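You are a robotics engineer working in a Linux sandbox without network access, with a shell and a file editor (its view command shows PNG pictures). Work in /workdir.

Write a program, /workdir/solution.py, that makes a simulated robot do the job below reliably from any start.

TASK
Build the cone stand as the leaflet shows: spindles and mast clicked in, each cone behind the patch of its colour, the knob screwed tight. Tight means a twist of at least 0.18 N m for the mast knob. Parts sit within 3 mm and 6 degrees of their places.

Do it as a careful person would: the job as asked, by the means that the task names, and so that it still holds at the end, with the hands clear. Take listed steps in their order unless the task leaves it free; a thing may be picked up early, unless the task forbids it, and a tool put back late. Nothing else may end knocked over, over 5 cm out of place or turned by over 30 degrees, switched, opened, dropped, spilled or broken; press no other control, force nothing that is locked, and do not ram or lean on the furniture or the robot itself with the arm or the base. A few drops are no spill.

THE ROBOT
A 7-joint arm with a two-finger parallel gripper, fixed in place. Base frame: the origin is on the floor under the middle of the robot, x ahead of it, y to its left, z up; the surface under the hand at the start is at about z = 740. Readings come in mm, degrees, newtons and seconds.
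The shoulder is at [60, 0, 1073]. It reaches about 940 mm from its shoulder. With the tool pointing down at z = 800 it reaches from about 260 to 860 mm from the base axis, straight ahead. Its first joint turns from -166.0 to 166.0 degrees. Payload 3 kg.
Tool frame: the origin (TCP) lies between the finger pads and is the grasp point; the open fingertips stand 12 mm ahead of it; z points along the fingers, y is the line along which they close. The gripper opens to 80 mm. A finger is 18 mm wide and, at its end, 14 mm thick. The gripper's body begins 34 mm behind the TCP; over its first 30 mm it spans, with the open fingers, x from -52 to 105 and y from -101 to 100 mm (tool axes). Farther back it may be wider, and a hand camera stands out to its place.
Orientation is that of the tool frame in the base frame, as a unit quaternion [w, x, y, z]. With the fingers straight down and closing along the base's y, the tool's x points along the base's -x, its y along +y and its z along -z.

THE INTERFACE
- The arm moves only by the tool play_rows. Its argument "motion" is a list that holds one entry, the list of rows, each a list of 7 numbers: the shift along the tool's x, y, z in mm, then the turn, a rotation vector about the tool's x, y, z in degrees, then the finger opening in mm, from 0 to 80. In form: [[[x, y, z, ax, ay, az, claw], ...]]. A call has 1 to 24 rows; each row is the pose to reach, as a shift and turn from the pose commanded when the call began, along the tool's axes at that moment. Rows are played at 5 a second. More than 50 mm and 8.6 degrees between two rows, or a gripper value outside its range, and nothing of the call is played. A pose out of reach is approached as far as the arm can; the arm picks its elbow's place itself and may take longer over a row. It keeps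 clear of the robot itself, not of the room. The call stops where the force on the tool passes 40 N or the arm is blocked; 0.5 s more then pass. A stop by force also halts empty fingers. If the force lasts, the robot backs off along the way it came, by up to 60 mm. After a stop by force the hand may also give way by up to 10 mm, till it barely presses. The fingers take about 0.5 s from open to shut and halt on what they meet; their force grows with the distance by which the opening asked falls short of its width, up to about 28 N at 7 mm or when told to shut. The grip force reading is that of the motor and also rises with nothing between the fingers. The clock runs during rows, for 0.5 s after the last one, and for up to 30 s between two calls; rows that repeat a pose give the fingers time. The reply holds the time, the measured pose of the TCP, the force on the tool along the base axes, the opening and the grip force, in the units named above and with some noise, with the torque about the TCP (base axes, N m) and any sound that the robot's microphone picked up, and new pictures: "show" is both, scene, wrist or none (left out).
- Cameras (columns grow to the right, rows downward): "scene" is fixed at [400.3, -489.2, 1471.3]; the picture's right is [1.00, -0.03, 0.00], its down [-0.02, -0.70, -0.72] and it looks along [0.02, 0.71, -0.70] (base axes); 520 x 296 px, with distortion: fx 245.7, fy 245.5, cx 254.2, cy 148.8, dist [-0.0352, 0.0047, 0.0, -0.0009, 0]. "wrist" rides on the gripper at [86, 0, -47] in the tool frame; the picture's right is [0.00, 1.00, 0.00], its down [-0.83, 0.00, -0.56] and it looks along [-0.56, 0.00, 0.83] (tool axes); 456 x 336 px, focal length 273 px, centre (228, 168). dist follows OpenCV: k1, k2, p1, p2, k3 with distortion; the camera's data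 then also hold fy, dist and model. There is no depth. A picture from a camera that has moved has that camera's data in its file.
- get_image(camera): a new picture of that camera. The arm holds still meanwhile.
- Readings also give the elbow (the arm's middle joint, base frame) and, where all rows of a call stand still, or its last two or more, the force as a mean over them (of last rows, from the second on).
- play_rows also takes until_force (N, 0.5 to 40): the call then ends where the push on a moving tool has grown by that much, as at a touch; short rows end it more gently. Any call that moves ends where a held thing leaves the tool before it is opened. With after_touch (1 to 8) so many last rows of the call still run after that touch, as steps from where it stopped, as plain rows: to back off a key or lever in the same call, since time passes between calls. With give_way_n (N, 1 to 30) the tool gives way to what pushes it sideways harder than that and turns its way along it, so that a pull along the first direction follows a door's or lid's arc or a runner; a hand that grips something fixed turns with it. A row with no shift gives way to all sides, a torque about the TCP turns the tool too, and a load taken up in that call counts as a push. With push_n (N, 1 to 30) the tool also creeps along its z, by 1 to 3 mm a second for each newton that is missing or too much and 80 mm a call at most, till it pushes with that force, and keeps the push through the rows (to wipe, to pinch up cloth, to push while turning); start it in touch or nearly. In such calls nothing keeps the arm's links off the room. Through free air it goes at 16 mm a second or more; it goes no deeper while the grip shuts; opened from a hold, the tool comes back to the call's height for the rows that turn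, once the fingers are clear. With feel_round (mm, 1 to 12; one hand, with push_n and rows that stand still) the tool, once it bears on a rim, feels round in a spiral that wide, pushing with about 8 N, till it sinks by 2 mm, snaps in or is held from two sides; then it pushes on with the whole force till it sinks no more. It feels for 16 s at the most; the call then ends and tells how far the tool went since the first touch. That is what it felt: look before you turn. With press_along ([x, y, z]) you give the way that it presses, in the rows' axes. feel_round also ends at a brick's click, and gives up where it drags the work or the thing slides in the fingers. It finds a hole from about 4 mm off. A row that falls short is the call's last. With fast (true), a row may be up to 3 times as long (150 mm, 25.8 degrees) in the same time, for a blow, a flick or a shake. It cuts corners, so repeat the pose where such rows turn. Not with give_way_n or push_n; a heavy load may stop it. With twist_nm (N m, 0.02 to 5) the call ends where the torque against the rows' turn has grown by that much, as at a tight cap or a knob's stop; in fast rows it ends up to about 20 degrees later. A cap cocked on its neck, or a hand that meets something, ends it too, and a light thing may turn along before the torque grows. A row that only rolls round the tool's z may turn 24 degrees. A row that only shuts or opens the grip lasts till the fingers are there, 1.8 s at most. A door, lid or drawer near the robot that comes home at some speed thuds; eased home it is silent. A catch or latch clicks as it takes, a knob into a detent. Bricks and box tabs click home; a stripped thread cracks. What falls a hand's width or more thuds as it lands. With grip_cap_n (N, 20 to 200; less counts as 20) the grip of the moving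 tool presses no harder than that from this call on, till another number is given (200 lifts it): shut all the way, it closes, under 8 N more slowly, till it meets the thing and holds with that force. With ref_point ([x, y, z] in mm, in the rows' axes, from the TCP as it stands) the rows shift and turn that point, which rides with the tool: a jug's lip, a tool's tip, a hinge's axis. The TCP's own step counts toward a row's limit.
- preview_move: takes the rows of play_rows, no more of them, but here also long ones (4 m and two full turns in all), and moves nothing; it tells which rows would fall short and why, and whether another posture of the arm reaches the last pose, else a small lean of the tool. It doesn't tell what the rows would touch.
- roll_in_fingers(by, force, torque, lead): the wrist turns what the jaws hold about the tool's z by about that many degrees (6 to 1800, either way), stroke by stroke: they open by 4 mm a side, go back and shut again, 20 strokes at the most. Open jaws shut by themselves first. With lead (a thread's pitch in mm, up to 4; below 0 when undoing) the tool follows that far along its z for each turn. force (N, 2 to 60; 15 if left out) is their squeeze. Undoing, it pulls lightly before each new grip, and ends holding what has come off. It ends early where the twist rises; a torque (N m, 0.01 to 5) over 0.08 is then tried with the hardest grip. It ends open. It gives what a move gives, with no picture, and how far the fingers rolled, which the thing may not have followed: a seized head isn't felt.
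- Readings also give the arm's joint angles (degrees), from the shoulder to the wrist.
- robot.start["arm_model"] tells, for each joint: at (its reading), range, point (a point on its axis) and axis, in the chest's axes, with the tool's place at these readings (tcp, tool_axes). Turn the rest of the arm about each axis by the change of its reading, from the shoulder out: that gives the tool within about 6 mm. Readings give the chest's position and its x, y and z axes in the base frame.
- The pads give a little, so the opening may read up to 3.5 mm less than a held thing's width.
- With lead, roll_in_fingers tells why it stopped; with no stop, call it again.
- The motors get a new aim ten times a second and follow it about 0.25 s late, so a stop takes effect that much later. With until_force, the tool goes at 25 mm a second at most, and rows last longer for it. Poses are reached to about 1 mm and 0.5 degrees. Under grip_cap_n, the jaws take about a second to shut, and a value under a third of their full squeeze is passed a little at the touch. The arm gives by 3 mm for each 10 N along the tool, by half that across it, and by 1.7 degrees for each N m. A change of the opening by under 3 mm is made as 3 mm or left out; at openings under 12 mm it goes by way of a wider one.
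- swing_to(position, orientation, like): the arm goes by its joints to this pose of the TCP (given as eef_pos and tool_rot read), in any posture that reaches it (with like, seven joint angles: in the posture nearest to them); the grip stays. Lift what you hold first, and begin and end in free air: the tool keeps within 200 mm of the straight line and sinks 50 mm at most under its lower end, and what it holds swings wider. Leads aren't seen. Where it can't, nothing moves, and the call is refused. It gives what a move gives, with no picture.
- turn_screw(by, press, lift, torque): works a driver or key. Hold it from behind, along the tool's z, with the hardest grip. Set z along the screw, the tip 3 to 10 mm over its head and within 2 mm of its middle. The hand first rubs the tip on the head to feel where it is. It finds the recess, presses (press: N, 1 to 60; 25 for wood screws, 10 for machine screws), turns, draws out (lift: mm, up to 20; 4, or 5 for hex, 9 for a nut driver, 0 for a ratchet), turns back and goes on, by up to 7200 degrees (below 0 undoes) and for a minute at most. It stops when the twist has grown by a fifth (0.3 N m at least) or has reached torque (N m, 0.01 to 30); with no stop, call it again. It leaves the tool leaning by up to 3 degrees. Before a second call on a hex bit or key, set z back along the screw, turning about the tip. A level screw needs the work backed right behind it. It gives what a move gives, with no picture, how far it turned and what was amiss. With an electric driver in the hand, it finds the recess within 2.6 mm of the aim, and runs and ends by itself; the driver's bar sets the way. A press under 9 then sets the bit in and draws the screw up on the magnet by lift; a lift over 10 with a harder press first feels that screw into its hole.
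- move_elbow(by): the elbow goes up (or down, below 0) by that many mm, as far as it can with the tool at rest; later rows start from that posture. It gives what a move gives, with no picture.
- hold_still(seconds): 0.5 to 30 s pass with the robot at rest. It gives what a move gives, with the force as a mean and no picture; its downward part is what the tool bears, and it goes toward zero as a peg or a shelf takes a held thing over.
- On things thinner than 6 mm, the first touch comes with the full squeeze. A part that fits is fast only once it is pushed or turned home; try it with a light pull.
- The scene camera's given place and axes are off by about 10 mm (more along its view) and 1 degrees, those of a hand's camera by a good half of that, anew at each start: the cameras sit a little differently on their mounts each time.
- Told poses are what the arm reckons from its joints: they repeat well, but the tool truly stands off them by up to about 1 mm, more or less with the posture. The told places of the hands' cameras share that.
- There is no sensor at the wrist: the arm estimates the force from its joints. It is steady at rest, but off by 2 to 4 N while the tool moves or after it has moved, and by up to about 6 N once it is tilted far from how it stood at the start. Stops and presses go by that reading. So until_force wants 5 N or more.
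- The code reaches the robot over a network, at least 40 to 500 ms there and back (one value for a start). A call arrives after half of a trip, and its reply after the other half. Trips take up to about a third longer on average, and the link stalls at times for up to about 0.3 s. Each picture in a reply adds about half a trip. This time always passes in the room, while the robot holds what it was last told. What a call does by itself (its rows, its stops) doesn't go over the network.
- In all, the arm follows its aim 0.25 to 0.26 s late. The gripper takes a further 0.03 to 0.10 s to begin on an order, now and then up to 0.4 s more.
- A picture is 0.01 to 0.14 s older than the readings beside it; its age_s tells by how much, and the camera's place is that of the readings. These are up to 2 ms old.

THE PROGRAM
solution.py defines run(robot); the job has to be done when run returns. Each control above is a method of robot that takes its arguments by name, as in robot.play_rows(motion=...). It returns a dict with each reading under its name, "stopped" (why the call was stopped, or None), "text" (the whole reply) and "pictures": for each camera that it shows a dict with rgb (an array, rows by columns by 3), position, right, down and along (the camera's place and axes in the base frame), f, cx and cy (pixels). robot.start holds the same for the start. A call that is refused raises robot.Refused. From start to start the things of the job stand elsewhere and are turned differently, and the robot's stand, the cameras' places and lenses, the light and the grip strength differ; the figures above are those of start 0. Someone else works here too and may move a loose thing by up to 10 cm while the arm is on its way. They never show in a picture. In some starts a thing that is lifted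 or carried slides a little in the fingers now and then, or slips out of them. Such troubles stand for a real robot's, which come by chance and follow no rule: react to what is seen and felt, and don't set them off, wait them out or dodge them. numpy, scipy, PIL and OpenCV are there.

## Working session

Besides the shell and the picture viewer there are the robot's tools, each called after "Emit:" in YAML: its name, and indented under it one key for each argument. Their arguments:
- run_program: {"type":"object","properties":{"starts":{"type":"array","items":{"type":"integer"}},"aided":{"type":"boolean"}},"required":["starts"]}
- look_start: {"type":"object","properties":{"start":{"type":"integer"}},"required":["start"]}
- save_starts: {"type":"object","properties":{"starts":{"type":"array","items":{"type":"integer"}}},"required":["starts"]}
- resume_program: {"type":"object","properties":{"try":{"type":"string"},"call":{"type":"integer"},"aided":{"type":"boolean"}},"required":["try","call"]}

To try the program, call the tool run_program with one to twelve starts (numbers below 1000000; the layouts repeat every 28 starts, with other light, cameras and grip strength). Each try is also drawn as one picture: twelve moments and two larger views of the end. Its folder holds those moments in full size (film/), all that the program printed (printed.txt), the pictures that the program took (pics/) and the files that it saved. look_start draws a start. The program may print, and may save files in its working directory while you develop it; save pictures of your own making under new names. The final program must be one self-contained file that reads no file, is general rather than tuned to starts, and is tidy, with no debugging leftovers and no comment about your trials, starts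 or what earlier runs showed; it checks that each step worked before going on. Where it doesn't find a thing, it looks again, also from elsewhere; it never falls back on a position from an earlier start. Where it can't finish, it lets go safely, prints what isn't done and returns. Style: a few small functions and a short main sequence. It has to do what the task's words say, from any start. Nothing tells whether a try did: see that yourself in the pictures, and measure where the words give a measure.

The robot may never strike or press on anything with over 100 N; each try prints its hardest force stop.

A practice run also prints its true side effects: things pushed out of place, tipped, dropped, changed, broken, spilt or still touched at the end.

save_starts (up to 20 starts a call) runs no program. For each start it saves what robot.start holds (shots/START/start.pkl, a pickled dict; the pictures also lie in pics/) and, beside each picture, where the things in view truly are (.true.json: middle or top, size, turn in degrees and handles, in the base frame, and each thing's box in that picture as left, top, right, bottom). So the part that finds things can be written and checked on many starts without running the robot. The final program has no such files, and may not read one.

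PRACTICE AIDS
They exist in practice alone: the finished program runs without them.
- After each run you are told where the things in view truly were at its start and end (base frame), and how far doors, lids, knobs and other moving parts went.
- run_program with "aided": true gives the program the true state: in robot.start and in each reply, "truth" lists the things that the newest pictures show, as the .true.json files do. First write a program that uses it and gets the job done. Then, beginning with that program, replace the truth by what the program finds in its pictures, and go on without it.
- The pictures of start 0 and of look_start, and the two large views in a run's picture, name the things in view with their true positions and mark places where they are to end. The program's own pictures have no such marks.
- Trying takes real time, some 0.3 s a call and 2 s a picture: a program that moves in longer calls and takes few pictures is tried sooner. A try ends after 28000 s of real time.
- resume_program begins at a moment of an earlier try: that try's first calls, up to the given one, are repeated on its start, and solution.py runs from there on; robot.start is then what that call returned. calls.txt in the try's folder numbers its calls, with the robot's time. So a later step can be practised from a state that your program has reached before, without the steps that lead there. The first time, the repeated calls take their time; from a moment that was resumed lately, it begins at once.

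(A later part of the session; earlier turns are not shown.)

```bash
cd /workdir; wc -l src/*.py; cat build.sh
```

```text
   84 src/a_geometry.py
  179 src/b_parts.py
  246 src/c_vision.py
  317 src/d_scene.py
  171 src/e_arm.py
  272 src/f_plan.py
  115 src/g_look.py
  233 src/h_skills.py
  112 src/i_main.py
 1729 total
#!/bin/bash
cat src/[a-z]_*.py "$@" > solution.py && python3 -m pyflakes solution.py 2>/dev/null; python3 -c "import ast;ast.parse(open('solution.py').read())"; wc -l solution.py
```

```bash
cd /workdir; cat src/a_geometry.py src/b_parts.py src/e_arm.py
```

```text
"""Builds the cone stand: spindles, dishes, holders, cones, mast, guide bar and knob.

Every thing is a few simple solids. The hand camera finds it by colour and measures it by
fitting the solids' edges; the same solids keep the hand clear of it. Units: mm, degrees, N.
"""
from collections import namedtuple
from contextlib import suppress
from dataclasses import dataclass, replace
from functools import lru_cache
from itertools import islice, product

import cv2
import numpy as np
from scipy.spatial.transform import Rotation

UP = np.array([0., 0., 1.])
SHOULDER = np.array([60., 0., 1073.])
TABLE = 740.


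class Trouble(Exception):
    """A step did not work; it may be tried again."""


class Lost(Trouble):
    """A part is not where it was thought to be."""

    def __init__(self, part):
        super().__init__(f'the {part.kind.name} is not where it was')
        self.part = part


# ---------------------------------------------------------------- frames

def frame(place=(0, 0, 0), turn=(0, 0, 0)):
    """A rigid frame from a place and a rotation vector."""
    result = np.eye(4)
    result[:3, :3] = cv2.Rodrigues(np.radians(np.array(turn, float)))[0]
    result[:3, 3] = place
    return result


def spin(angle):
    return frame(turn=(0, 0, angle))


def raised(pose, height):
    return frame(UP * height) @ pose


def to_world(pose, points):
    return np.asarray(points) @ pose[:3, :3].T + pose[:3, 3]


def to_local(pose, points):
    return (np.asarray(points) - pose[:3, 3]) @ pose[:3, :3]


def length(vectors):
    return np.linalg.norm(vectors, axis=-1)


def heading(vector):
    return np.degrees(np.arctan2(vector[1], vector[0]))


def bearing(place):
    return heading(place[:2] - SHOULDER[:2])


def radius_of(place):
    return length(place[:2] - SHOULDER[:2])


def tilt_of(pose):
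    """The angle between a frame's z and the vertical."""
    return np.degrees(np.arccos(np.clip(pose[2, 2], -1, 1)))


def hand_pose(place, yaw, tilt=0):
    """The tool pointing down, then leaning by tilt towards yaw, the way that its camera looks."""
    return frame(place, (0, 0, yaw)) @ frame(turn=(0, 180 - tilt, 0))


# ---------------------------------------------------------------- shapes

Solid = namedtuple('Solid', 'round low high a b x y')


def peg(low, high, radius, top_radius=None, x=0):
    return Solid(True, low, high, radius, top_radius or radius, x, 0)


def box(low, high, long, wide, x=0, y=0):
    return Solid(False, low, high, long / 2, wide / 2, x, y)


def distance(solids, points):
    """How far points lie outside the solids; negative inside."""
    nearest = np.full(points.shape[:-1], np.inf)
    for s in solids:
        x, y, z = abs(points[..., 0] - s.x), abs(points[..., 1] - s.y), points[..., 2]
        if s.round:
            side = np.hypot(x, y) - s.a - (s.b - s.a) * np.clip((z - s.low) / (s.high - s.low), 0, 1)
        else:
            side = np.maximum(x - s.a, y - s.b)
        nearest = np.minimum(nearest, np.maximum(side, np.maximum(s.low - z, z - s.high)))
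    return nearest


def rim(s, z, step):
    """Points round a solid at height z, about step apart, and the tangents there."""
    if s.round:
        radius = np.interp(z, (s.low, s.high), (s.a, s.b))
        angles = np.linspace(0, 2 * np.pi, 6 + int(2 * np.pi * radius / step), endpoint=False)
        way = np.c_[np.cos(angles), np.sin(angles), 0 * angles]
        return radius * way + (s.x, s.y, z), way[:, [1, 0, 2]] * (-1, 1, 0)
    ends = corners(s, z)
    return joined(segment(ends[k - 1], ends[k], step) for k in range(4))


def corners(s, z):
    return np.array([(s.x + i * s.a, s.y + j * s.b, z) for i, j in ((1, 1), (-1, 1), (-1, -1), (1, -1))])


def segment(start, end, step):
    count = 1 + int(length(end - start) / step)
    shares = (np.arange(count)[:, None] + .5) / count
    return start + shares * (end - start), np.tile((end - start) / length(end - start), (count, 1))


def joined(pieces):
    return tuple(np.concatenate(part) for part in zip(*pieces))


def edges(s, eye, step):
    """The rims and the sides of a solid as seen from eye: points and tangents."""
    if s.round:
        towards = eye[:2] - (s.x, s.y)
        radius = s.a + (s.b - s.a) * (eye[2] - s.low) / (s.high - s.low)
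        angles = np.radians(heading(towards)) + np.arccos(np.clip(radius / length(towards), -1, 1)) * np.array([-1, 1])
        way = np.c_[np.cos(angles), np.sin(angles), 0 * angles]
        sides = zip(s.a * way + (s.x, s.y, s.low), s.b * way + (s.x, s.y, s.high))
    else:
        sides = zip(corners(s, s.low), corners(s, s.high))
    return joined([rim(s, s.low, step), rim(s, s.high, step)] + [segment(a, b, step) for a, b in sides])


@lru_cache(maxsize=None)
def skin(solids):
    """Points all over the solids."""
    points = []
    for s in solids:
        step = max(5, min(s.a + s.b, s.high - s.low) / 15)
        points += [rim(s, z, step)[0] for z in np.linspace(s.low, s.high, 2 + int((s.high - s.low) / step))]
        xs, ys = (np.linspace(-half, half, 2 + int(2 * half / step)) for half in (s.b if s.round else s.a, s.b))
        top = np.array([(s.x + x, s.y + y, s.high) for x in xs for y in ys])
        points.append(top[distance([s], top) < .01])
    return np.concatenate(points)


# ---------------------------------------------------------------- the things

@dataclass(frozen=True)
class Kind:
    name: str
    colour: object       # what the first solid looks like: a word, or (hue, spread, least saturation)
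    solids: tuple
    marks: tuple = ()    # holes and prints on faces that look up, or at height 0 down
    stand: tuple = ()    # the wooden fixture in which it waits on its board
    repeat: int = 0      # the turn about its axis after which it is the same; 0 if round
    rests: tuple = (0,)  # the tilts at which it may be found
    leans: tuple = ()    # more tilts, with one end up on something
    lays: tuple = (0,)   # the tilts at which it may be put down
    grip: float = 0      # where it is held, above its foot
    width: float = 0     # how thick it is there
    seat: float = 0      # the height of its foot in the finished stand
    entry: float = 0     # how far above its seat it meets its hole or pin
    slack: float = 0     # how far it may be left to slide home by itself

    @property
    def long(self):
        return bool(self.stand) or self.repeat == 180


SLOTS = (-118, -48, 48, 118)
PATCHES = tuple(box(14, 14, 32.2, 14.2, x, -38.9) for x in SLOTS)
PLATE = box(0, 14, 300.2, 97.9)
BASE = Kind('base', 'white',
            (PLATE, box(14, 39.6, 22.5, 22.5), *(peg(14, 29, 10.7, x=x) for x in SLOTS)),
            (box(39.7, 39.7, 13, 13), *(peg(29.2, 29.2, 4.4, x=x) for x in SLOTS), *PATCHES),
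            repeat=360, grip=33, width=22.6)
PROPPED = (42, 54, 66, 74, 82, 98, 106, 114, 126, 138)
SPINDLE = Kind('spindle', 'steel', (peg(0, 80, 4),), stand=(peg(0, 21, 10.9),),
               rests=(0, 90), leans=PROPPED, lays=(90,), grip=68, width=8, seat=14, entry=16)
DISH = Kind('dish', 'dark', (peg(0, 8.7, 28),), (peg(1.7, 1.7, 4.2), peg(0, 0, 4.2)),
            leans=(-70, -50, -30, 30, 50, 70), lays=(0, 70), grip=5.5, width=56, seat=30, entry=64, slack=48)
HOLDER = Kind('holder', (16, 8, .5), (peg(0, 35, 14.5, 10.6),), (peg(35, 35, 4.4), peg(0, 0, 4.4)),
              rests=(0, 96, 180), lays=(0, 96, 110), grip=25, width=25, seat=33, entry=61, slack=45)
CONE = Kind('cone', None, (peg(13.7, 90, 25.7, 18.2), peg(0, 13.7, 21), peg(90, 100, 9.1)), (peg(100, 100, 6.9),),
            rests=(0, 95), lays=(0, 95), grip=80, width=40, seat=33, entry=61, slack=21)
MAST = Kind('mast', 'steel', (box(0, 165, 12.1, 12.1), box(165, 176.5, 7.8, 7.8), peg(176.5, 184.5, 2.5)),
            stand=(box(0, 28, 29.5, 29.5),), repeat=90,
            rests=(0, 90), leans=PROPPED, lays=(90,), grip=155, width=12, seat=14, entry=26)
STUD = replace(MAST, solids=MAST.solids[1:])
BAR = Kind('guide bar', (178, 16, .35), (box(0, 12, 260, 18),),
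           (box(12, 12, 9.1, 9.1), *(peg(12, 12, 5, x=x) for x in SLOTS)),
           repeat=180, leans=(-36, -24, -14, -6, 6, 14, 24, 36), grip=7, width=18, seat=179, entry=20)
KNOB = Kind('knob', (357, 9, .5), (peg(9.5, 19.7, 14.4), peg(0, 9.5, 9)),
            rests=(0, 52, 90, 180), lays=(0, 15, 105), grip=19, width=29, seat=192, entry=7, slack=5)
LEAFLET = Kind('leaflet', 'white', (box(0, 310, 3, 430),))
EASEL = (box(-20, 310, 180, 450, x=94),)  # the room under and behind the leaflet
BOARD_HEIGHT = 8
WOOD = (32, 13, .25)
TIGHT = .26  # N m for the knob, with a margin over the 0.18 asked for


def resting(kind, tilt, ground):
    """The pose of a thing that lies at a tilt on the ground, with its first solid over the origin."""
    pose = frame(turn=(0, tilt, 0))
    pose[:2, 3] = -to_world(pose, skin(kind.solids[:1])).mean(0)[:2]
    return raised(pose, ground - to_world(pose, skin(kind.solids))[:, 2].min())


def end_for_end(kind, pose):
    return pose @ frame(kind.solids[0].high * UP, (0, 180, 0))


class Thing:
    """A thing at a pose; its origin is the middle of its foot."""

    def __init__(self, kind, pose, in_stand=False):
        self.kind, self.pose, self.in_stand = kind, pose, in_stand

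    @property
    def solids(self):
        return self.kind.solids + (self.kind.stand if self.in_stand else ())

    @property
    def middle(self):
        return to_world(self.pose, UP * max(s.high for s in self.solids) / 2)

    def points(self):
        return to_world(self.pose, skin(self.solids))

    def distance(self, points):
        return distance(self.solids, to_local(self.pose, points))


FINGERTIP = 12.5


def fingers(gap, stroke=0):
    """The two fingers in the tool's frame, with the space that each sweeps as it opens by stroke."""
    return tuple(box(low, high, 18, thick + stroke, y=side * (gap + thick + stroke) / 2)
                 for side in (-1, 1) for low, high, thick in ((-8, FINGERTIP, 14), (-34, -8, 26)))


PAD = (box(-5.6, 11.4, 17, 80),)
PALM = (box(-100, -34, 64, 202), box(-100, -34, 158, 70, x=27), box(-260, -100, 110, 110))
WRIST = (peg(-62, 62, 62),)




# ---------------------------------------------------------------- moving

REACH = 712       # how far the wrist goes from the shoulder with ease
FULL_REACH = 718  # and at a pinch


def wrist_of(pose):
    """About where the arm's wrist is for a pose of the tool: behind it, and off its axis towards the shoulder."""
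    axis, behind = pose[:3, 2], pose[:3, 3] - 207 * pose[:3, 2]
    aside = SHOULDER - behind - (SHOULDER - behind) @ axis * axis
    return behind + 88 * aside / length(aside)


def stretch(pose):
    return length(wrist_of(pose) - SHOULDER)


def polar(pose):
    """A pose of the tool as the arm has it: radius, bearing, height, roll, lean sideways and lean inwards."""
    azimuth = bearing(pose[:3, 3])
    local = spin(-azimuth) @ frame(SHOULDER * (-1, -1, 0)) @ pose
    axis = np.cross(-UP, local[:3, 2])
    lean = axis / (length(axis) + 1e-9) * (180 - tilt_of(local))
    roll = (heading((frame(turn=-lean) @ local)[:3, 1]) + 45) % 360 - 135
    return np.array([local[0, 3], azimuth, local[2, 3], roll, lean[0], lean[1]])


def from_polar(radius, azimuth, height, roll=0, sideways=0, inwards=0):
    return (frame(SHOULDER * (1, 1, 0), (0, 0, azimuth)) @ frame((radius, 0, height), (sideways, inwards, 0))
            @ hand_pose((0, 0, 0), roll))


def within_reach(pose):
    """The pose, drawn in towards the robot as far as the arm needs."""
    values = polar(pose)
    while stretch(pose) > REACH + 2 and values[0] > 300:
        values[0] -= 2
        pose = from_polar(*values)
    return pose


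def row(start, end):
    """The shift and the turn from one pose to another, along the first one's axes."""
    step = np.linalg.inv(start) @ end
    return np.r_[step[:3, 3], Rotation.from_matrix(step[:3, :3]).as_rotvec(degrees=True)]


def apart(one, other):
    """How far two poses differ, with a degree counted as 2 mm."""
    return length(row(one, other) * (1, 1, 1, 2, 2, 2))


def way(start, end, stride=44):
    """Poses that lead round the robot from start to end, each a row's step from the last."""
    first, last = polar(start), polar(end)
    rough = [from_polar(*values) for values in np.linspace(first, last, 7)]
    steps = np.array([row(a, b) for a, b in zip(rough, rough[1:])])
    count = 1 + int(6 * max(length(steps[:, :3]).max(), 6 * length(steps[:, 3:]).max()) / stride)
    return [from_polar(*values) for values in np.linspace(first, last, count + 1)[1:]]


class Arm:
    """The arm with its hand and its camera, and what the hand holds."""

    def __init__(self, robot, camera):
        self.robot, self.camera = robot, camera
        self.opening, self.clicked, self.cramped = 80, False, False
        self.held, self.in_hand, self.origin = None, None, None  # the part, its pose in the tool's frame and where it lay
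        self.take(robot.start)

    def take(self, reply):
        """Takes in the readings of a reply, and notices if the held part has gone."""
        self.reply, self.gap, self.stopped = reply, reply['finger_gap'], reply['stopped']
        self.pose = frame(reply['eef_pos'])
        self.pose[:3, :3] = Rotation.from_quat(np.roll(reply['tool_rot'], -1)).as_matrix()
        self.clicked |= 'snap' in str(reply.get('heard'))
        if self.held:
            part = self.held
            part.pose = self.pose @ self.in_hand
            if self.gap < part.kind.width / 2 or 'left the tool' in str(self.stopped):
                self.held = None
                raise Lost(part)

    def play(self, poses, **options):
        rows = [[*map(float, row(self.pose, pose)), float(self.opening)] for pose in poses]
        try:
            reply = self.robot.play_rows(motion=[rows], **options)
        except self.robot.Refused as refusal:
            raise Trouble(f'a move was refused ({refusal})')
        self.take(reply)

    def go(self, target):
        """Moves through free air, gently if it carries something."""
        for attempt in range(7):
            if apart(self.pose, target) < (5 if attempt else 1):
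                return
            poses = way(self.pose, target, 26 if self.held else 44)[:23]
            self.play(poses + poses[-1:])
            if self.stopped:
                raise Trouble('the arm has met something')
        self.cramped = True
        raise Trouble('the arm does not get there')

    def settle(self, target, tip=(0, 0, 0)):
        """Takes out the last error at a point that rides with the tool."""
        for _ in range(3):
            if length(to_world(self.pose, tip) - to_world(target, tip)) > .35:
                self.play([target] * 2)

    def feel(self, target, force=7):
        """Moves slowly to a pose; tells whether the hand met something on the way."""
        stride = max(1.5, length(row(self.pose, target)[:3]) / 20)
        self.play(way(self.pose, target, stride)[:23] + [target], until_force=force)
        return bool(self.stopped)

    def push(self, force, **options):
        """Pushes straight down, then eases off."""
        self.play([self.pose] * 10, push_n=force, press_along=[float(-v) for v in self.pose[2, :3]], **options)
        self.play([raised(self.pose, .3 * max(0, self.reply['wrist_force'][2] - 2))] * 2)

    def rise(self, height):
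        self.go(within_reach(raised(self.pose, height)))

    def tend_posture(self):
        """Brings the elbow back up if it has swung aside, and unwinds the arm if shoulder or wrist has turned over."""
        if 30 < abs(self.reply['joint angles'][2]) < 90:
            self.take(self.robot.move_elbow(by=150))
        _, _, shoulder, _, forearm, wrist, _ = self.reply['joint angles']
        if self.cramped or abs(shoulder) > 90 or abs(forearm) > 90 and wrist < 0:
            self.unwind()

    def unwind(self):
        """Swings the arm back into its usual posture, high above the table."""
        self.play(way(self.pose, within_reach(raised(self.pose, max(0, 1100 - self.pose[2, 3]))), 26)[:24])
        azimuth, self.cramped = float(bearing(self.pose[:3, 3])), False
        for radius, height in ((600, 1150), (500, 1250), (700, 1200)) if self.pose[2, 3] > 1000 else ():
            pose = from_polar(radius, azimuth, height, 45)
            turn = np.roll(Rotation.from_matrix(pose[:3, :3]).as_quat(), 1)
            with suppress(self.robot.Refused):
                return self.take(self.robot.swing_to(position=pose[:3, 3].tolist(), orientation=turn.tolist(),
                                                     like=[azimuth, 10, 0, 100, 0, 70, -45]))

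    def open(self, opening):
        self.opening = min(80, opening)
        self.play([self.pose] * 2)

    def look(self):
        """Takes a picture, and measures the held part in it."""
        self.play([self.pose] * 2, show='wrist')
        view = View(self.reply['pictures']['wrist'], self.camera, self.pose, self.gap)
        if self.held:
            self.measure_held(view)
            view.blinds.append(np.concatenate([self.held.points() + 1.5 * side * self.pose[:3, 1] for side in (-1, 1)]))
        return view

    def measure_held(self, view):
        """Fits the held part anew if the view clearly shows that it has slid or swung between the fingers."""
        part, down = self.held, -self.pose[2, :3] * (1, 0, 1)
        best = .15 + fit(Thing(part.kind, part.pose), [view], [], (.7, .4, .7, .3, .5, .3), (4, 3, 2), axes=self.pose)
        if best > .85 or part.kind is SPINDLE or len(outline(part, view, [])[0]) < 30:
            return
        slips = [(slide, 0) for slide in (0, 4, 8, 12, 16)]
        slips += [(0, swing) for swing in (-8, 8, -16, 16, *range(-90, -20, 10), *range(30, 100, 10))]
        start = self.in_hand
        for slide, swing in slips:
            seen = Thing(part.kind, self.pose @ frame(slide * down, (0, swing, 0)) @ start)
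            quality = fit(seen, [view], [], (1.5, .4, 1.5, .7, 3, 1), (8, 5, 3, 2), axes=self.pose) - abs(swing) / 400
            if quality > max(best, .58):
                best, part.pose, self.in_hand = quality, seen.pose, np.linalg.inv(self.pose) @ seen.pose
```

```bash
cd /workdir; cat src/f_plan.py src/g_look.py
```

```text
# ---------------------------------------------------------------- planning

RISE = 45   # how far the hand keeps back from a part, and lifts it to draw it out of its stand
PLAY = 12   # how much wider than a part the fingers open
HOVER = 20  # how far above its entry a part is looked at
TIP = 1.5   # how far the fingertips stay above the ground
THIN = 6    # with a shorter strip of a part between the pads, the fingertips go right down to the ground

# start, end: the part's poses; hold: the tool in the part's frame; drop: how far above the end the part is let go;
# twist: how far the fingers turn the part about the vertical as they close
Grasp = namedtuple('Grasp', 'cost part start hold end drop twist', defaults=(np.inf, None, None, None, None, 0, 0))


def cheapest(grasps):
    return min(grasps, key=lambda grasp: grasp.cost, default=Grasp())


class Room:
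    """The space that the things leave free."""

    def __init__(self, scene, without=None):
        self.scene = scene
        cloud = np.concatenate([np.zeros((0, 3)), *(thing.points() for thing in scene.things(without))])
        self.cloud = cloud[cloud[:, 2] > scene.ground(cloud, 1) + 1]

    def beside(self, pose, solids):
        """How far solids at a pose stay from the things."""
        points = to_world(pose, skin(solids))
        near = ((self.cloud > points.min(0) - 30) & (self.cloud < points.max(0) + 30)).all(1)
        return distance(solids, to_local(pose, self.cloud[near])).min(initial=30)

    def below(self, pose, solids):
        """How far solids at a pose stay above the ground."""
        points = to_world(pose, skin(solids))
        points = points[points[:, 2] < points[:, 2].min() + PLATE.high]
        return (points[:, 2] - self.scene.ground(points, 3)).min()

    def clearance(self, pose, solids):
        return min(self.beside(pose, solids), self.below(pose, solids))

    def hand_clearance(self, pose, gap):
        """How far the hand and the wrist stay from everything, but for the fingertips from the ground."""
        body = min(self.clearance(pose, PALM), self.clearance(frame(wrist_of(pose)), WRIST))
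        return min(body - 2, self.beside(pose, fingers(gap)))

    def crowding(self, pose, gap):
        """What it costs to have the hand there; infinite if it would touch something."""
        clearance = self.hand_clearance(pose, gap)
        bad_luck = sum(apart(pose, other) < 70 for other in self.scene.shunned)
        return 3 * ramp(clearance, 12, 0) + 2 * bad_luck if clearance > 1.5 else np.inf


def strain(pose, rise):
    """What it costs the arm to take a pose and to rise from it; infinite if it cannot."""
    reach = max(stretch(pose), stretch(raised(pose, rise)))
    if reach > FULL_REACH:
        return np.inf
    radius, _, _, roll, sideways, inwards = polar(pose)
    if not -100 < roll < 190 or -inwards > min(47, radius / 13) or tilt_of(pose) < 80:
        return np.inf
    lean = (np.hypot(sideways, inwards) + abs(sideways) / 2 + max(inwards, 0) / 2) / 16
    return np.interp(reach, (680, REACH, FULL_REACH), (0, 3, 9)) + ((roll - 45) / 135) ** 2 + lean


def variants(kind, pose):
    """A pose in those of its equal ways that leave its y, along which the fingers close, about level."""
    first = 0 if kind.repeat else heading(pose[2, :3])
    turned = [pose @ spin(first + turn) for turn in range(0, 360, kind.repeat or 15)]
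    return [pose for pose in turned if abs(pose[2, 1]) < (.25 if kind.repeat else .1)]


def squared(start, hold, twist):
    """How a part lies once fingers that close on it askew have turned it square."""
    spot = to_world(start, hold[:3, 3])
    return frame(spot, twist * UP) @ frame(-spot) @ start


def girth(kind, hold):
    """How far a part reaches to both sides between the fingers."""
    local = to_local(hold, skin(kind.solids))
    return 2 * abs(local[(abs(local[:, 0]) < 13) & (local[:, 2] < 13), 1]).max(initial=kind.width / 2)


def opening_for(part, pose):
    """How wide the fingers open to come down round a part."""
    return girth(part.kind, np.linalg.inv(part.pose) @ pose) + PLAY


def bite(room, kind, start, hold, opening, deeper=0):
    """The tool's pose for a hold with the fingertips kept off the ground, and the strip of the part between the pads."""
    pose, body = start @ hold, kind.solids[0]
    pose = raised(pose, max(0, TIP - room.below(pose, fingers(kind.width - 1, (opening - kind.width) / 2))))
    x = 0 if body.round else np.clip(hold[0, 3], 2 - body.a, body.a - 2)
    line = to_world(start, np.arange(body.low, body.high, .25)[:, None] * UP + (x, 0, 0))
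    return pose, np.sum(distance(PAD, to_local(pose, line + UP * deeper)) < 0) / 4


def picking(room, part, start, hold, twist=0):
    """The grasp that takes a part with a hold, and its cost."""
    kind, square = part.kind, squared(start, hold, twist)
    opening = opening_for(part, square @ hold)
    pose, strip = bite(room, kind, square, hold, opening)
    if strip < THIN:
        _, strip = bite(room, kind, square, hold, opening, TIP)
    if strip < 3.5 or opening > 80 or distance(PALM, to_local(pose, part.points())).min() < 2:
        return Grasp()
    crowding = max(room.crowding(pose @ frame(-back * UP), opening) for back in (0, RISE / 2, RISE))
    lever = length((pose[:3, 3] - to_world(square, UP * kind.solids[0].high / 2))[:2])
    cost = strain(pose, RISE) + crowding + 4 * ramp(strip, 10, 3) + 20 * abs(start[2, 1]) + lever / 20 + abs(twist) / 10
    return Grasp(cost, part, start, np.linalg.inv(square) @ pose, twist=twist)


def placing(room, taking, ends, mounting, limit=np.inf):
    """The cheapest way to go on from the taking of a part to one of the ends."""
    best, kind, width = Grasp(limit), taking.part.kind, girth(taking.part.kind, taking.hold)
    entry, slack, price = (kind.entry, kind.slack, 1 / 12) if mounting else (0, 42, 1 / 3)
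    for end in sorted(ends, key=lambda end: strain(raised(end @ taking.hold, slack), 0)):
        for drop in range(0, slack + 1, 3):
            pose = raised(end @ taking.hold, drop)
            cost = taking.cost + strain(pose, max(0, entry + HOVER - drop)) + drop * price
            if cost < best.cost and room.below(pose, fingers(width, PLAY / 2)) > -.5:
                cost += room.crowding(pose, width + PLAY)
                best = cheapest([best, taking._replace(cost=cost, end=end, drop=drop)])
            elif cost == np.inf and drop == 0 and strain(raised(pose, slack), 0) == np.inf:
                break
    return best if best.cost < limit else Grasp()


def grip_spots(part, mounting):
    """Where a part may be held: a fallen cone anywhere along it, a long part too if it is only to be put elsewhere."""
    kind = part.kind
    if kind.name == CONE.name and tilt_of(part.pose) > 20:
        return [(0, 0, z) for z in (kind.grip, 60, 40, 24)]
    if mounting or not kind.long:
        return [(0, 0, kind.grip)]
    if kind is BAR:
        return [(x, 0, kind.grip) for x in (-100, -50, 0, 50, 100)]
    return [(0, 0, z) for z in np.linspace(8, kind.grip, 5)]


def plan(scene, part, end, mounting=True, limit=np.inf):
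    """The cheapest way to take a part and bring it to a pose; its cost is infinite if there is none under the limit."""
    room, kind, best = Room(scene, part), part.kind, Grasp(limit)
    starts, ends = variants(kind, part.pose), variants(kind, end)
    if kind is SPINDLE and tilt_of(part.pose) > 20:
        starts += variants(kind, end_for_end(kind, part.pose))
    tilts = (0,) if mounting and kind is KNOB else range(-180, 180, 5)
    holds = [hand_pose(spot, 0, tilt) for tilt in tilts for spot in grip_spots(part, mounting)]
    leans = [[180 - max((tilt_of(pose @ hold) for pose in poses[:4]), default=0) for poses in (starts, ends)] for hold in holds]
    for (first, second), hold in sorted(zip(leans, holds), key=lambda entry: sum(entry[0])):
        if first > 65 or second > 100 or (first + second) / 16 > best.cost:
            continue
        taking = Grasp(best.cost - second / 16)
        for effort, start in sorted(((strain(start @ hold, RISE), start) for start in starts), key=lambda entry: entry[0]):
            if effort < taking.cost:
                taking = cheapest([taking, picking(room, part, start, hold)])
        if taking.part:
            best = cheapest([best, placing(room, taking, ends, mounting, best.cost)])
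    return best if best.cost < limit else Grasp()


def spare_places(scene, part, tilt):
    """Free places on the boards where a part could lie at a tilt, the handier ones first."""
    room, kind, options = Room(scene, None if part.in_stand else part), part.kind, []
    rest = resting(kind, tilt, scene.table + BOARD_HEIGHT)
    lies = heading(part.pose[:3, 2 if tilt_of(part.pose) > 45 else 0])
    for board in scene.boards:
        for spot in to_world(board.pose, [(x, y, 0) for x in range(-150, 151, 30) for y in range(-150, 151, 30)]):
            for turn in range(-180, 180, 30) if tilt or kind.repeat else (0,):
                pose = frame(spot * (1, 1, 0), (0, 0, lies + turn)) @ rest
                effort = abs(radius_of(spot) - 600) + .4 * length(spot - part.middle) + .3 * abs(turn)
                if (scene.ground(to_world(pose, skin(kind.solids)[::9]), -8) > scene.table).mean() > .85:
                    options.append((effort - 8 * min(room.beside(frame(spot), (peg(0, 60, 40),)), 30), pose))
    options.sort(key=lambda option: option[0])
    return (pose for _, pose in options if room.beside(pose, kind.solids) >= 20)


def plan_detour(scene, part, seat):
    """A way to put a part down where the hand can then take it to its seat, or at least nearer to upright."""
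    best, home = Grasp(), part.pose
    for tilt in part.kind.lays:
        last_resort = 50 + tilt / 3 if tilt < tilt_of(home) - 20 else np.inf
        for _, pose in zip(range(30), spare_places(scene, part, tilt) if tilt < tilt_of(home) + 30 else ()):
            there = plan(scene, part, pose, mounting=False, limit=best.cost)
            if there.cost < best.cost:
                part.pose = pose
                onward = min(plan(scene, part, seat, limit=best.cost - there.cost).cost, last_resort)
                part.pose = home
                best = cheapest([best, there._replace(cost=there.cost + onward + length((pose - home)[:3, 3]) / 80)])
    return best


def any_taking(room, part, limit=np.inf):
    """The cheapest way to get hold of a part at all, if need be with the fingers askew to it."""
    best, kind = Grasp(limit), part.kind
    twists = (0, -20, 20, -40, 40, -55, 55) + (() if kind.long else (-70, 70, 90))
    for twist, start, tilt in product(twists, variants(kind, part.pose), range(-180, 180, 5)):
        for hold in (hand_pose(spot, 0, tilt) for spot in grip_spots(part, False)):
            pose = squared(start, hold, twist) @ hold
            if tilt_of(pose) > 115 and abs(twist) / 10 + strain(pose, RISE) < best.cost:
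                best = cheapest([best, picking(room, part, start, hold, twist)])
    return best if best.cost < limit else Grasp()


def plan_rescue(scene, part, _):
    """A way to get a part out of a tight spot to a free place."""
    room, kind = Room(scene, part), part.kind
    taking = any_taking(room, part)
    places = (pose for tilt in kind.lays for pose in islice(spare_places(scene, part, tilt), 20))
    ends = (end for pose in places for end in variants(kind, pose))
    return placing(room, taking, ends, False) if taking.part else Grasp()


def landings(room, part, direction):
    """Poses of the shut fingers just behind a part, from which they can push it one way, with their costs."""
    points, across = part.points(), np.cross(UP, direction)
    for share, yaw, tilt in product((0, -.2, .2, -.35, .35), range(0, 360, 30), range(-45, 46, 15)):
        over = hand_pose(points.mean(0) + share * np.ptp(points @ across) * across, heading(direction) + yaw, tilt)
        over = raised(over, TIP - room.below(over, fingers(0)))
        behind = (frame(-back * direction) @ over for back in range(12, 400, 3))
        pose = next(pose for pose in behind if distance(fingers(0) + PALM, to_local(pose, points)).min() > 3)
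        pose = raised(pose, max(0, TIP - room.below(pose, fingers(0))))
        if distance(fingers(0), to_local(frame(12 * direction) @ pose, points)).min() < -1.5:
            yield 5 * abs(share) + pushing(room, pose) + room.crowding(raised(pose, RISE / 2), 0), pose


def perches(room, part):
    """Poses of the shut fingers on top of a fallen rod, from which they can drag it, with their costs."""
    points = part.points()
    for spot, yaw, tilt in product(grip_spots(part, False), range(0, 360, 30), range(-30, 31, 10)):
        over = hand_pose(to_world(part.pose, spot), yaw, tilt) @ frame(-FINGERTIP * UP)
        above = (raised(over, height) for height in range(200))
        pose = next(pose for pose in above if distance(fingers(0) + PALM, to_local(pose, points)).min() > 0)
        if distance(PALM, to_local(pose, points)).min() > 5:
            yield 4 + pushing(room, pose) + room.crowding(raised(pose, RISE / 2), 0), raised(pose, -4)


def pushing(room, pose):
    """What it costs to have the shut fingers at a pose near the ground."""
    return strain(pose, RISE) + room.crowding(pose, 0) if room.below(pose, fingers(0)) > TIP / 2 else np.inf


def nudges(room, part):
    """The ways in which a part may be pushed or dragged, each with the poses that the fingers may start from."""
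    along = heading(part.pose[:3, 2 if tilt_of(part.pose) > 30 and part.kind is not BAR else 0])
    for turn in range(0, 360, 90 if part.kind.long else 45):
        direction = spin(along + turn)[:3, 0]
        yield direction, list(landings(room, part, direction))
    tops = list(perches(room, part)) if is_fallen_rod(part) else []
    for turn in (0, 20, -20, 180, 160, -160):
        yield spin(along + turn)[:3, 0], tops


def plan_push(scene, part):
    """The first and last pose of the shut fingers that slide a part to where it can be taken; None if there are none."""
    room, points, least, best = Room(scene, part), part.points(), np.inf, None
    tight = min(2, room.beside(part.pose, part.solids)) - 2
    for direction, starts in nudges(room, part):
        starts = sorted(starts, key=lambda entry: entry[0])
        for shift in np.arange(15, 331, 15)[:, None] * direction:
            slide, rise = frame(shift + 4 * direction), (scene.ground(points + shift) - points[:, 2]).max()
            starts = [(cost, pose) for cost, pose in starts if cost < least and pushing(room, slide @ pose) < np.inf]
            moved = Thing(part.kind, frame(shift + rise * UP) @ part.pose)
            if not starts or rise > 4 or room.beside(moved.pose, moved.solids) < tight:
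                break
            cost, start = starts[0][0] + length(shift) / 50, starts[0][1]
            cost += any_taking(room, moved, least - cost).cost
            if cost < least:
                least, best = cost, (start, slide @ start)
    return best


# ---------------------------------------------------------------- looking round

def travel(arm, scene, target):
    """Goes across to a pose and down; what it carries, it lifts only where and as far as things are in the way."""
    room, gap = Room(scene), max(arm.opening, arm.gap)

    def clear(pose):
        return (min(room.hand_clearance(pose, gap), room.below(pose, fingers(gap))) > 12
                and (not arm.held or room.clearance(pose @ arm.in_hand, arm.held.solids) > HOVER - 3))

    def level(pose, height):
        return within_reach(raised(pose, height - pose[2, 3]))

    arm.tend_posture()
    stations, height = [arm.pose, *way(arm.pose, target, 12)], arm.pose[2, 3]
    for here, ahead in zip(stations, stations[1:]):
        needed = height if arm.held else max(height, target[2, 3])
        while needed < 1180 and not (clear(level(here, needed)) and clear(level(ahead, needed))):
            needed += 20
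        if needed > height:
            arm.go(level(here, height))
            arm.go(level(here, needed))
            height = needed
    arm.go(level(target, height))
    arm.go(target)


def look_from(arm, scene, poses):
    """Pictures from the poses, each raised as far as the things under it need."""
    views, room = [], Room(scene)
    for pose in poses:
        while room.hand_clearance(within_reach(pose), 80) < 20:
            pose = raised(pose, 15)
        travel(arm, scene, within_reach(pose))
        views.append(arm.look())
    return views


def sweep(arm, scene, shift=0):
    """Pictures of the whole table round the base, from an outer and an inner arc."""
    azimuths = bearing(scene.base.middle) + shift + np.arange(-50, 51, 20)
    return look_from(arm, scene, [*(from_polar(745, azimuth, 1050, 180, 0, -27) for azimuth in azimuths),
                                  *(from_polar(475, azimuth, 1065, 0, 0, 12) for azimuth in azimuths[::-1])])


def look_round(arm, scene, place, height, rolls=(-60, 20, 100, 180)):
    """Pictures of a place from all sides."""
    radius = np.clip(radius_of(place), 380, 740)
    return look_from(arm, scene, [from_polar(radius, bearing(place), height, roll) for roll in rolls])


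def seek_base(arm, scene):
    """Swings the camera over the table, from where the hand is, till the base shows."""
    start, views = bearing(arm.pose[:3, 3]), []
    for turn in (0, 25, 50, -25, -50, 75, 100, -75, 12, 37, -12, -37):
        azimuth = np.clip(start - np.copysign(1, start) * turn, -140, 140)
        views += look_from(arm, scene, [from_polar(665, azimuth, 1090, 180, 0, -27)])
        if scene.find_base(views[-2:], arm.pose[:3, 3], 400, MOUNT_DOUBT):
            return
    raise Trouble('the base is not in sight')


def survey(arm, scene):
    """Finds the base, sets the camera right by it and finds all else; returns the cone for each slot."""
    seek_base(arm, scene)
    views = sweep(arm, scene) + look_round(arm, scene, scene.base.middle, 1025)
    if not scene.find_base(views, scene.base.middle, 220, MOUNT_DOUBT):
        raise Trouble('the base cannot be measured')
    close = look_round(arm, scene, scene.base.middle, 925, (180, 100, 20, -60))
    fit(scene.base, views + close, [], BASE_DOUBT, (3, 2, 2), mount=MOUNT_DOUBT)
    scene.table = scene.base.pose[2, 3]
    cones = scene.learn_colours(views + close)
    scene.find_boards(views, 650)
    scene.missing = [*cones.values(), MAST, *[HOLDER] * 4, *[SPINDLE] * 4, *[DISH] * 4, BAR, KNOB]
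    scene.find_missing(views, scene.base.middle, 650)
    scene.find_leaflet(views, 750)
    return cones


def take_stock(arm, scene, place):
    """Looks again at the things round a place, and farther afield for what is missing."""
    views = look_round(arm, scene, place, 1010)
    for thing in [thing for thing in scene.loose if length((thing.middle - place)[:2]) < 200]:
        if scene.in_sight(thing, views) and not scene.confirm(thing, views, .55):
            scene.forget(thing)
    if scene.in_sight(scene.base, views) and not scene.confirm(scene.base, views):
        follow_base(arm, scene)
    search(arm, scene, views, place, NEARBY)
    for shift in (10, -5):
        if scene.missing:
            views += sweep(arm, scene, shift)
            search(arm, scene, views, scene.base.middle, 650)


def search(arm, scene, views, centre, radius):
    """Finds missing parts in the views; one that seems to have fallen gets a closer look from all sides."""
    for _ in range(3):
        fallen = [part for part in scene.find_missing(views, centre, radius)
                  if tilt_of(part.pose) > 5 or part.kind.stand and not part.in_stand]
        for part in fallen:
            views += look_round(arm, scene, part.middle, part.points()[:, 2].max() + 160)
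            if scene.examine(part, views[-4:]) < .55 or not scene.may_lie(part, 4):
                scene.forget(part)
                scene.refuted += [part] * 2
        if all(part in scene.loose for part in fallen):
            return


def follow_base(arm, scene):
    """Finds the base again, as it may have been moved."""
    views = look_round(arm, scene, scene.base.middle, 1080 if arm.held else 1010)
    if not scene.confirm(scene.base, views) and not scene.find_base(views, scene.base.middle, 300):
        raise Trouble('the base is not in sight')
```

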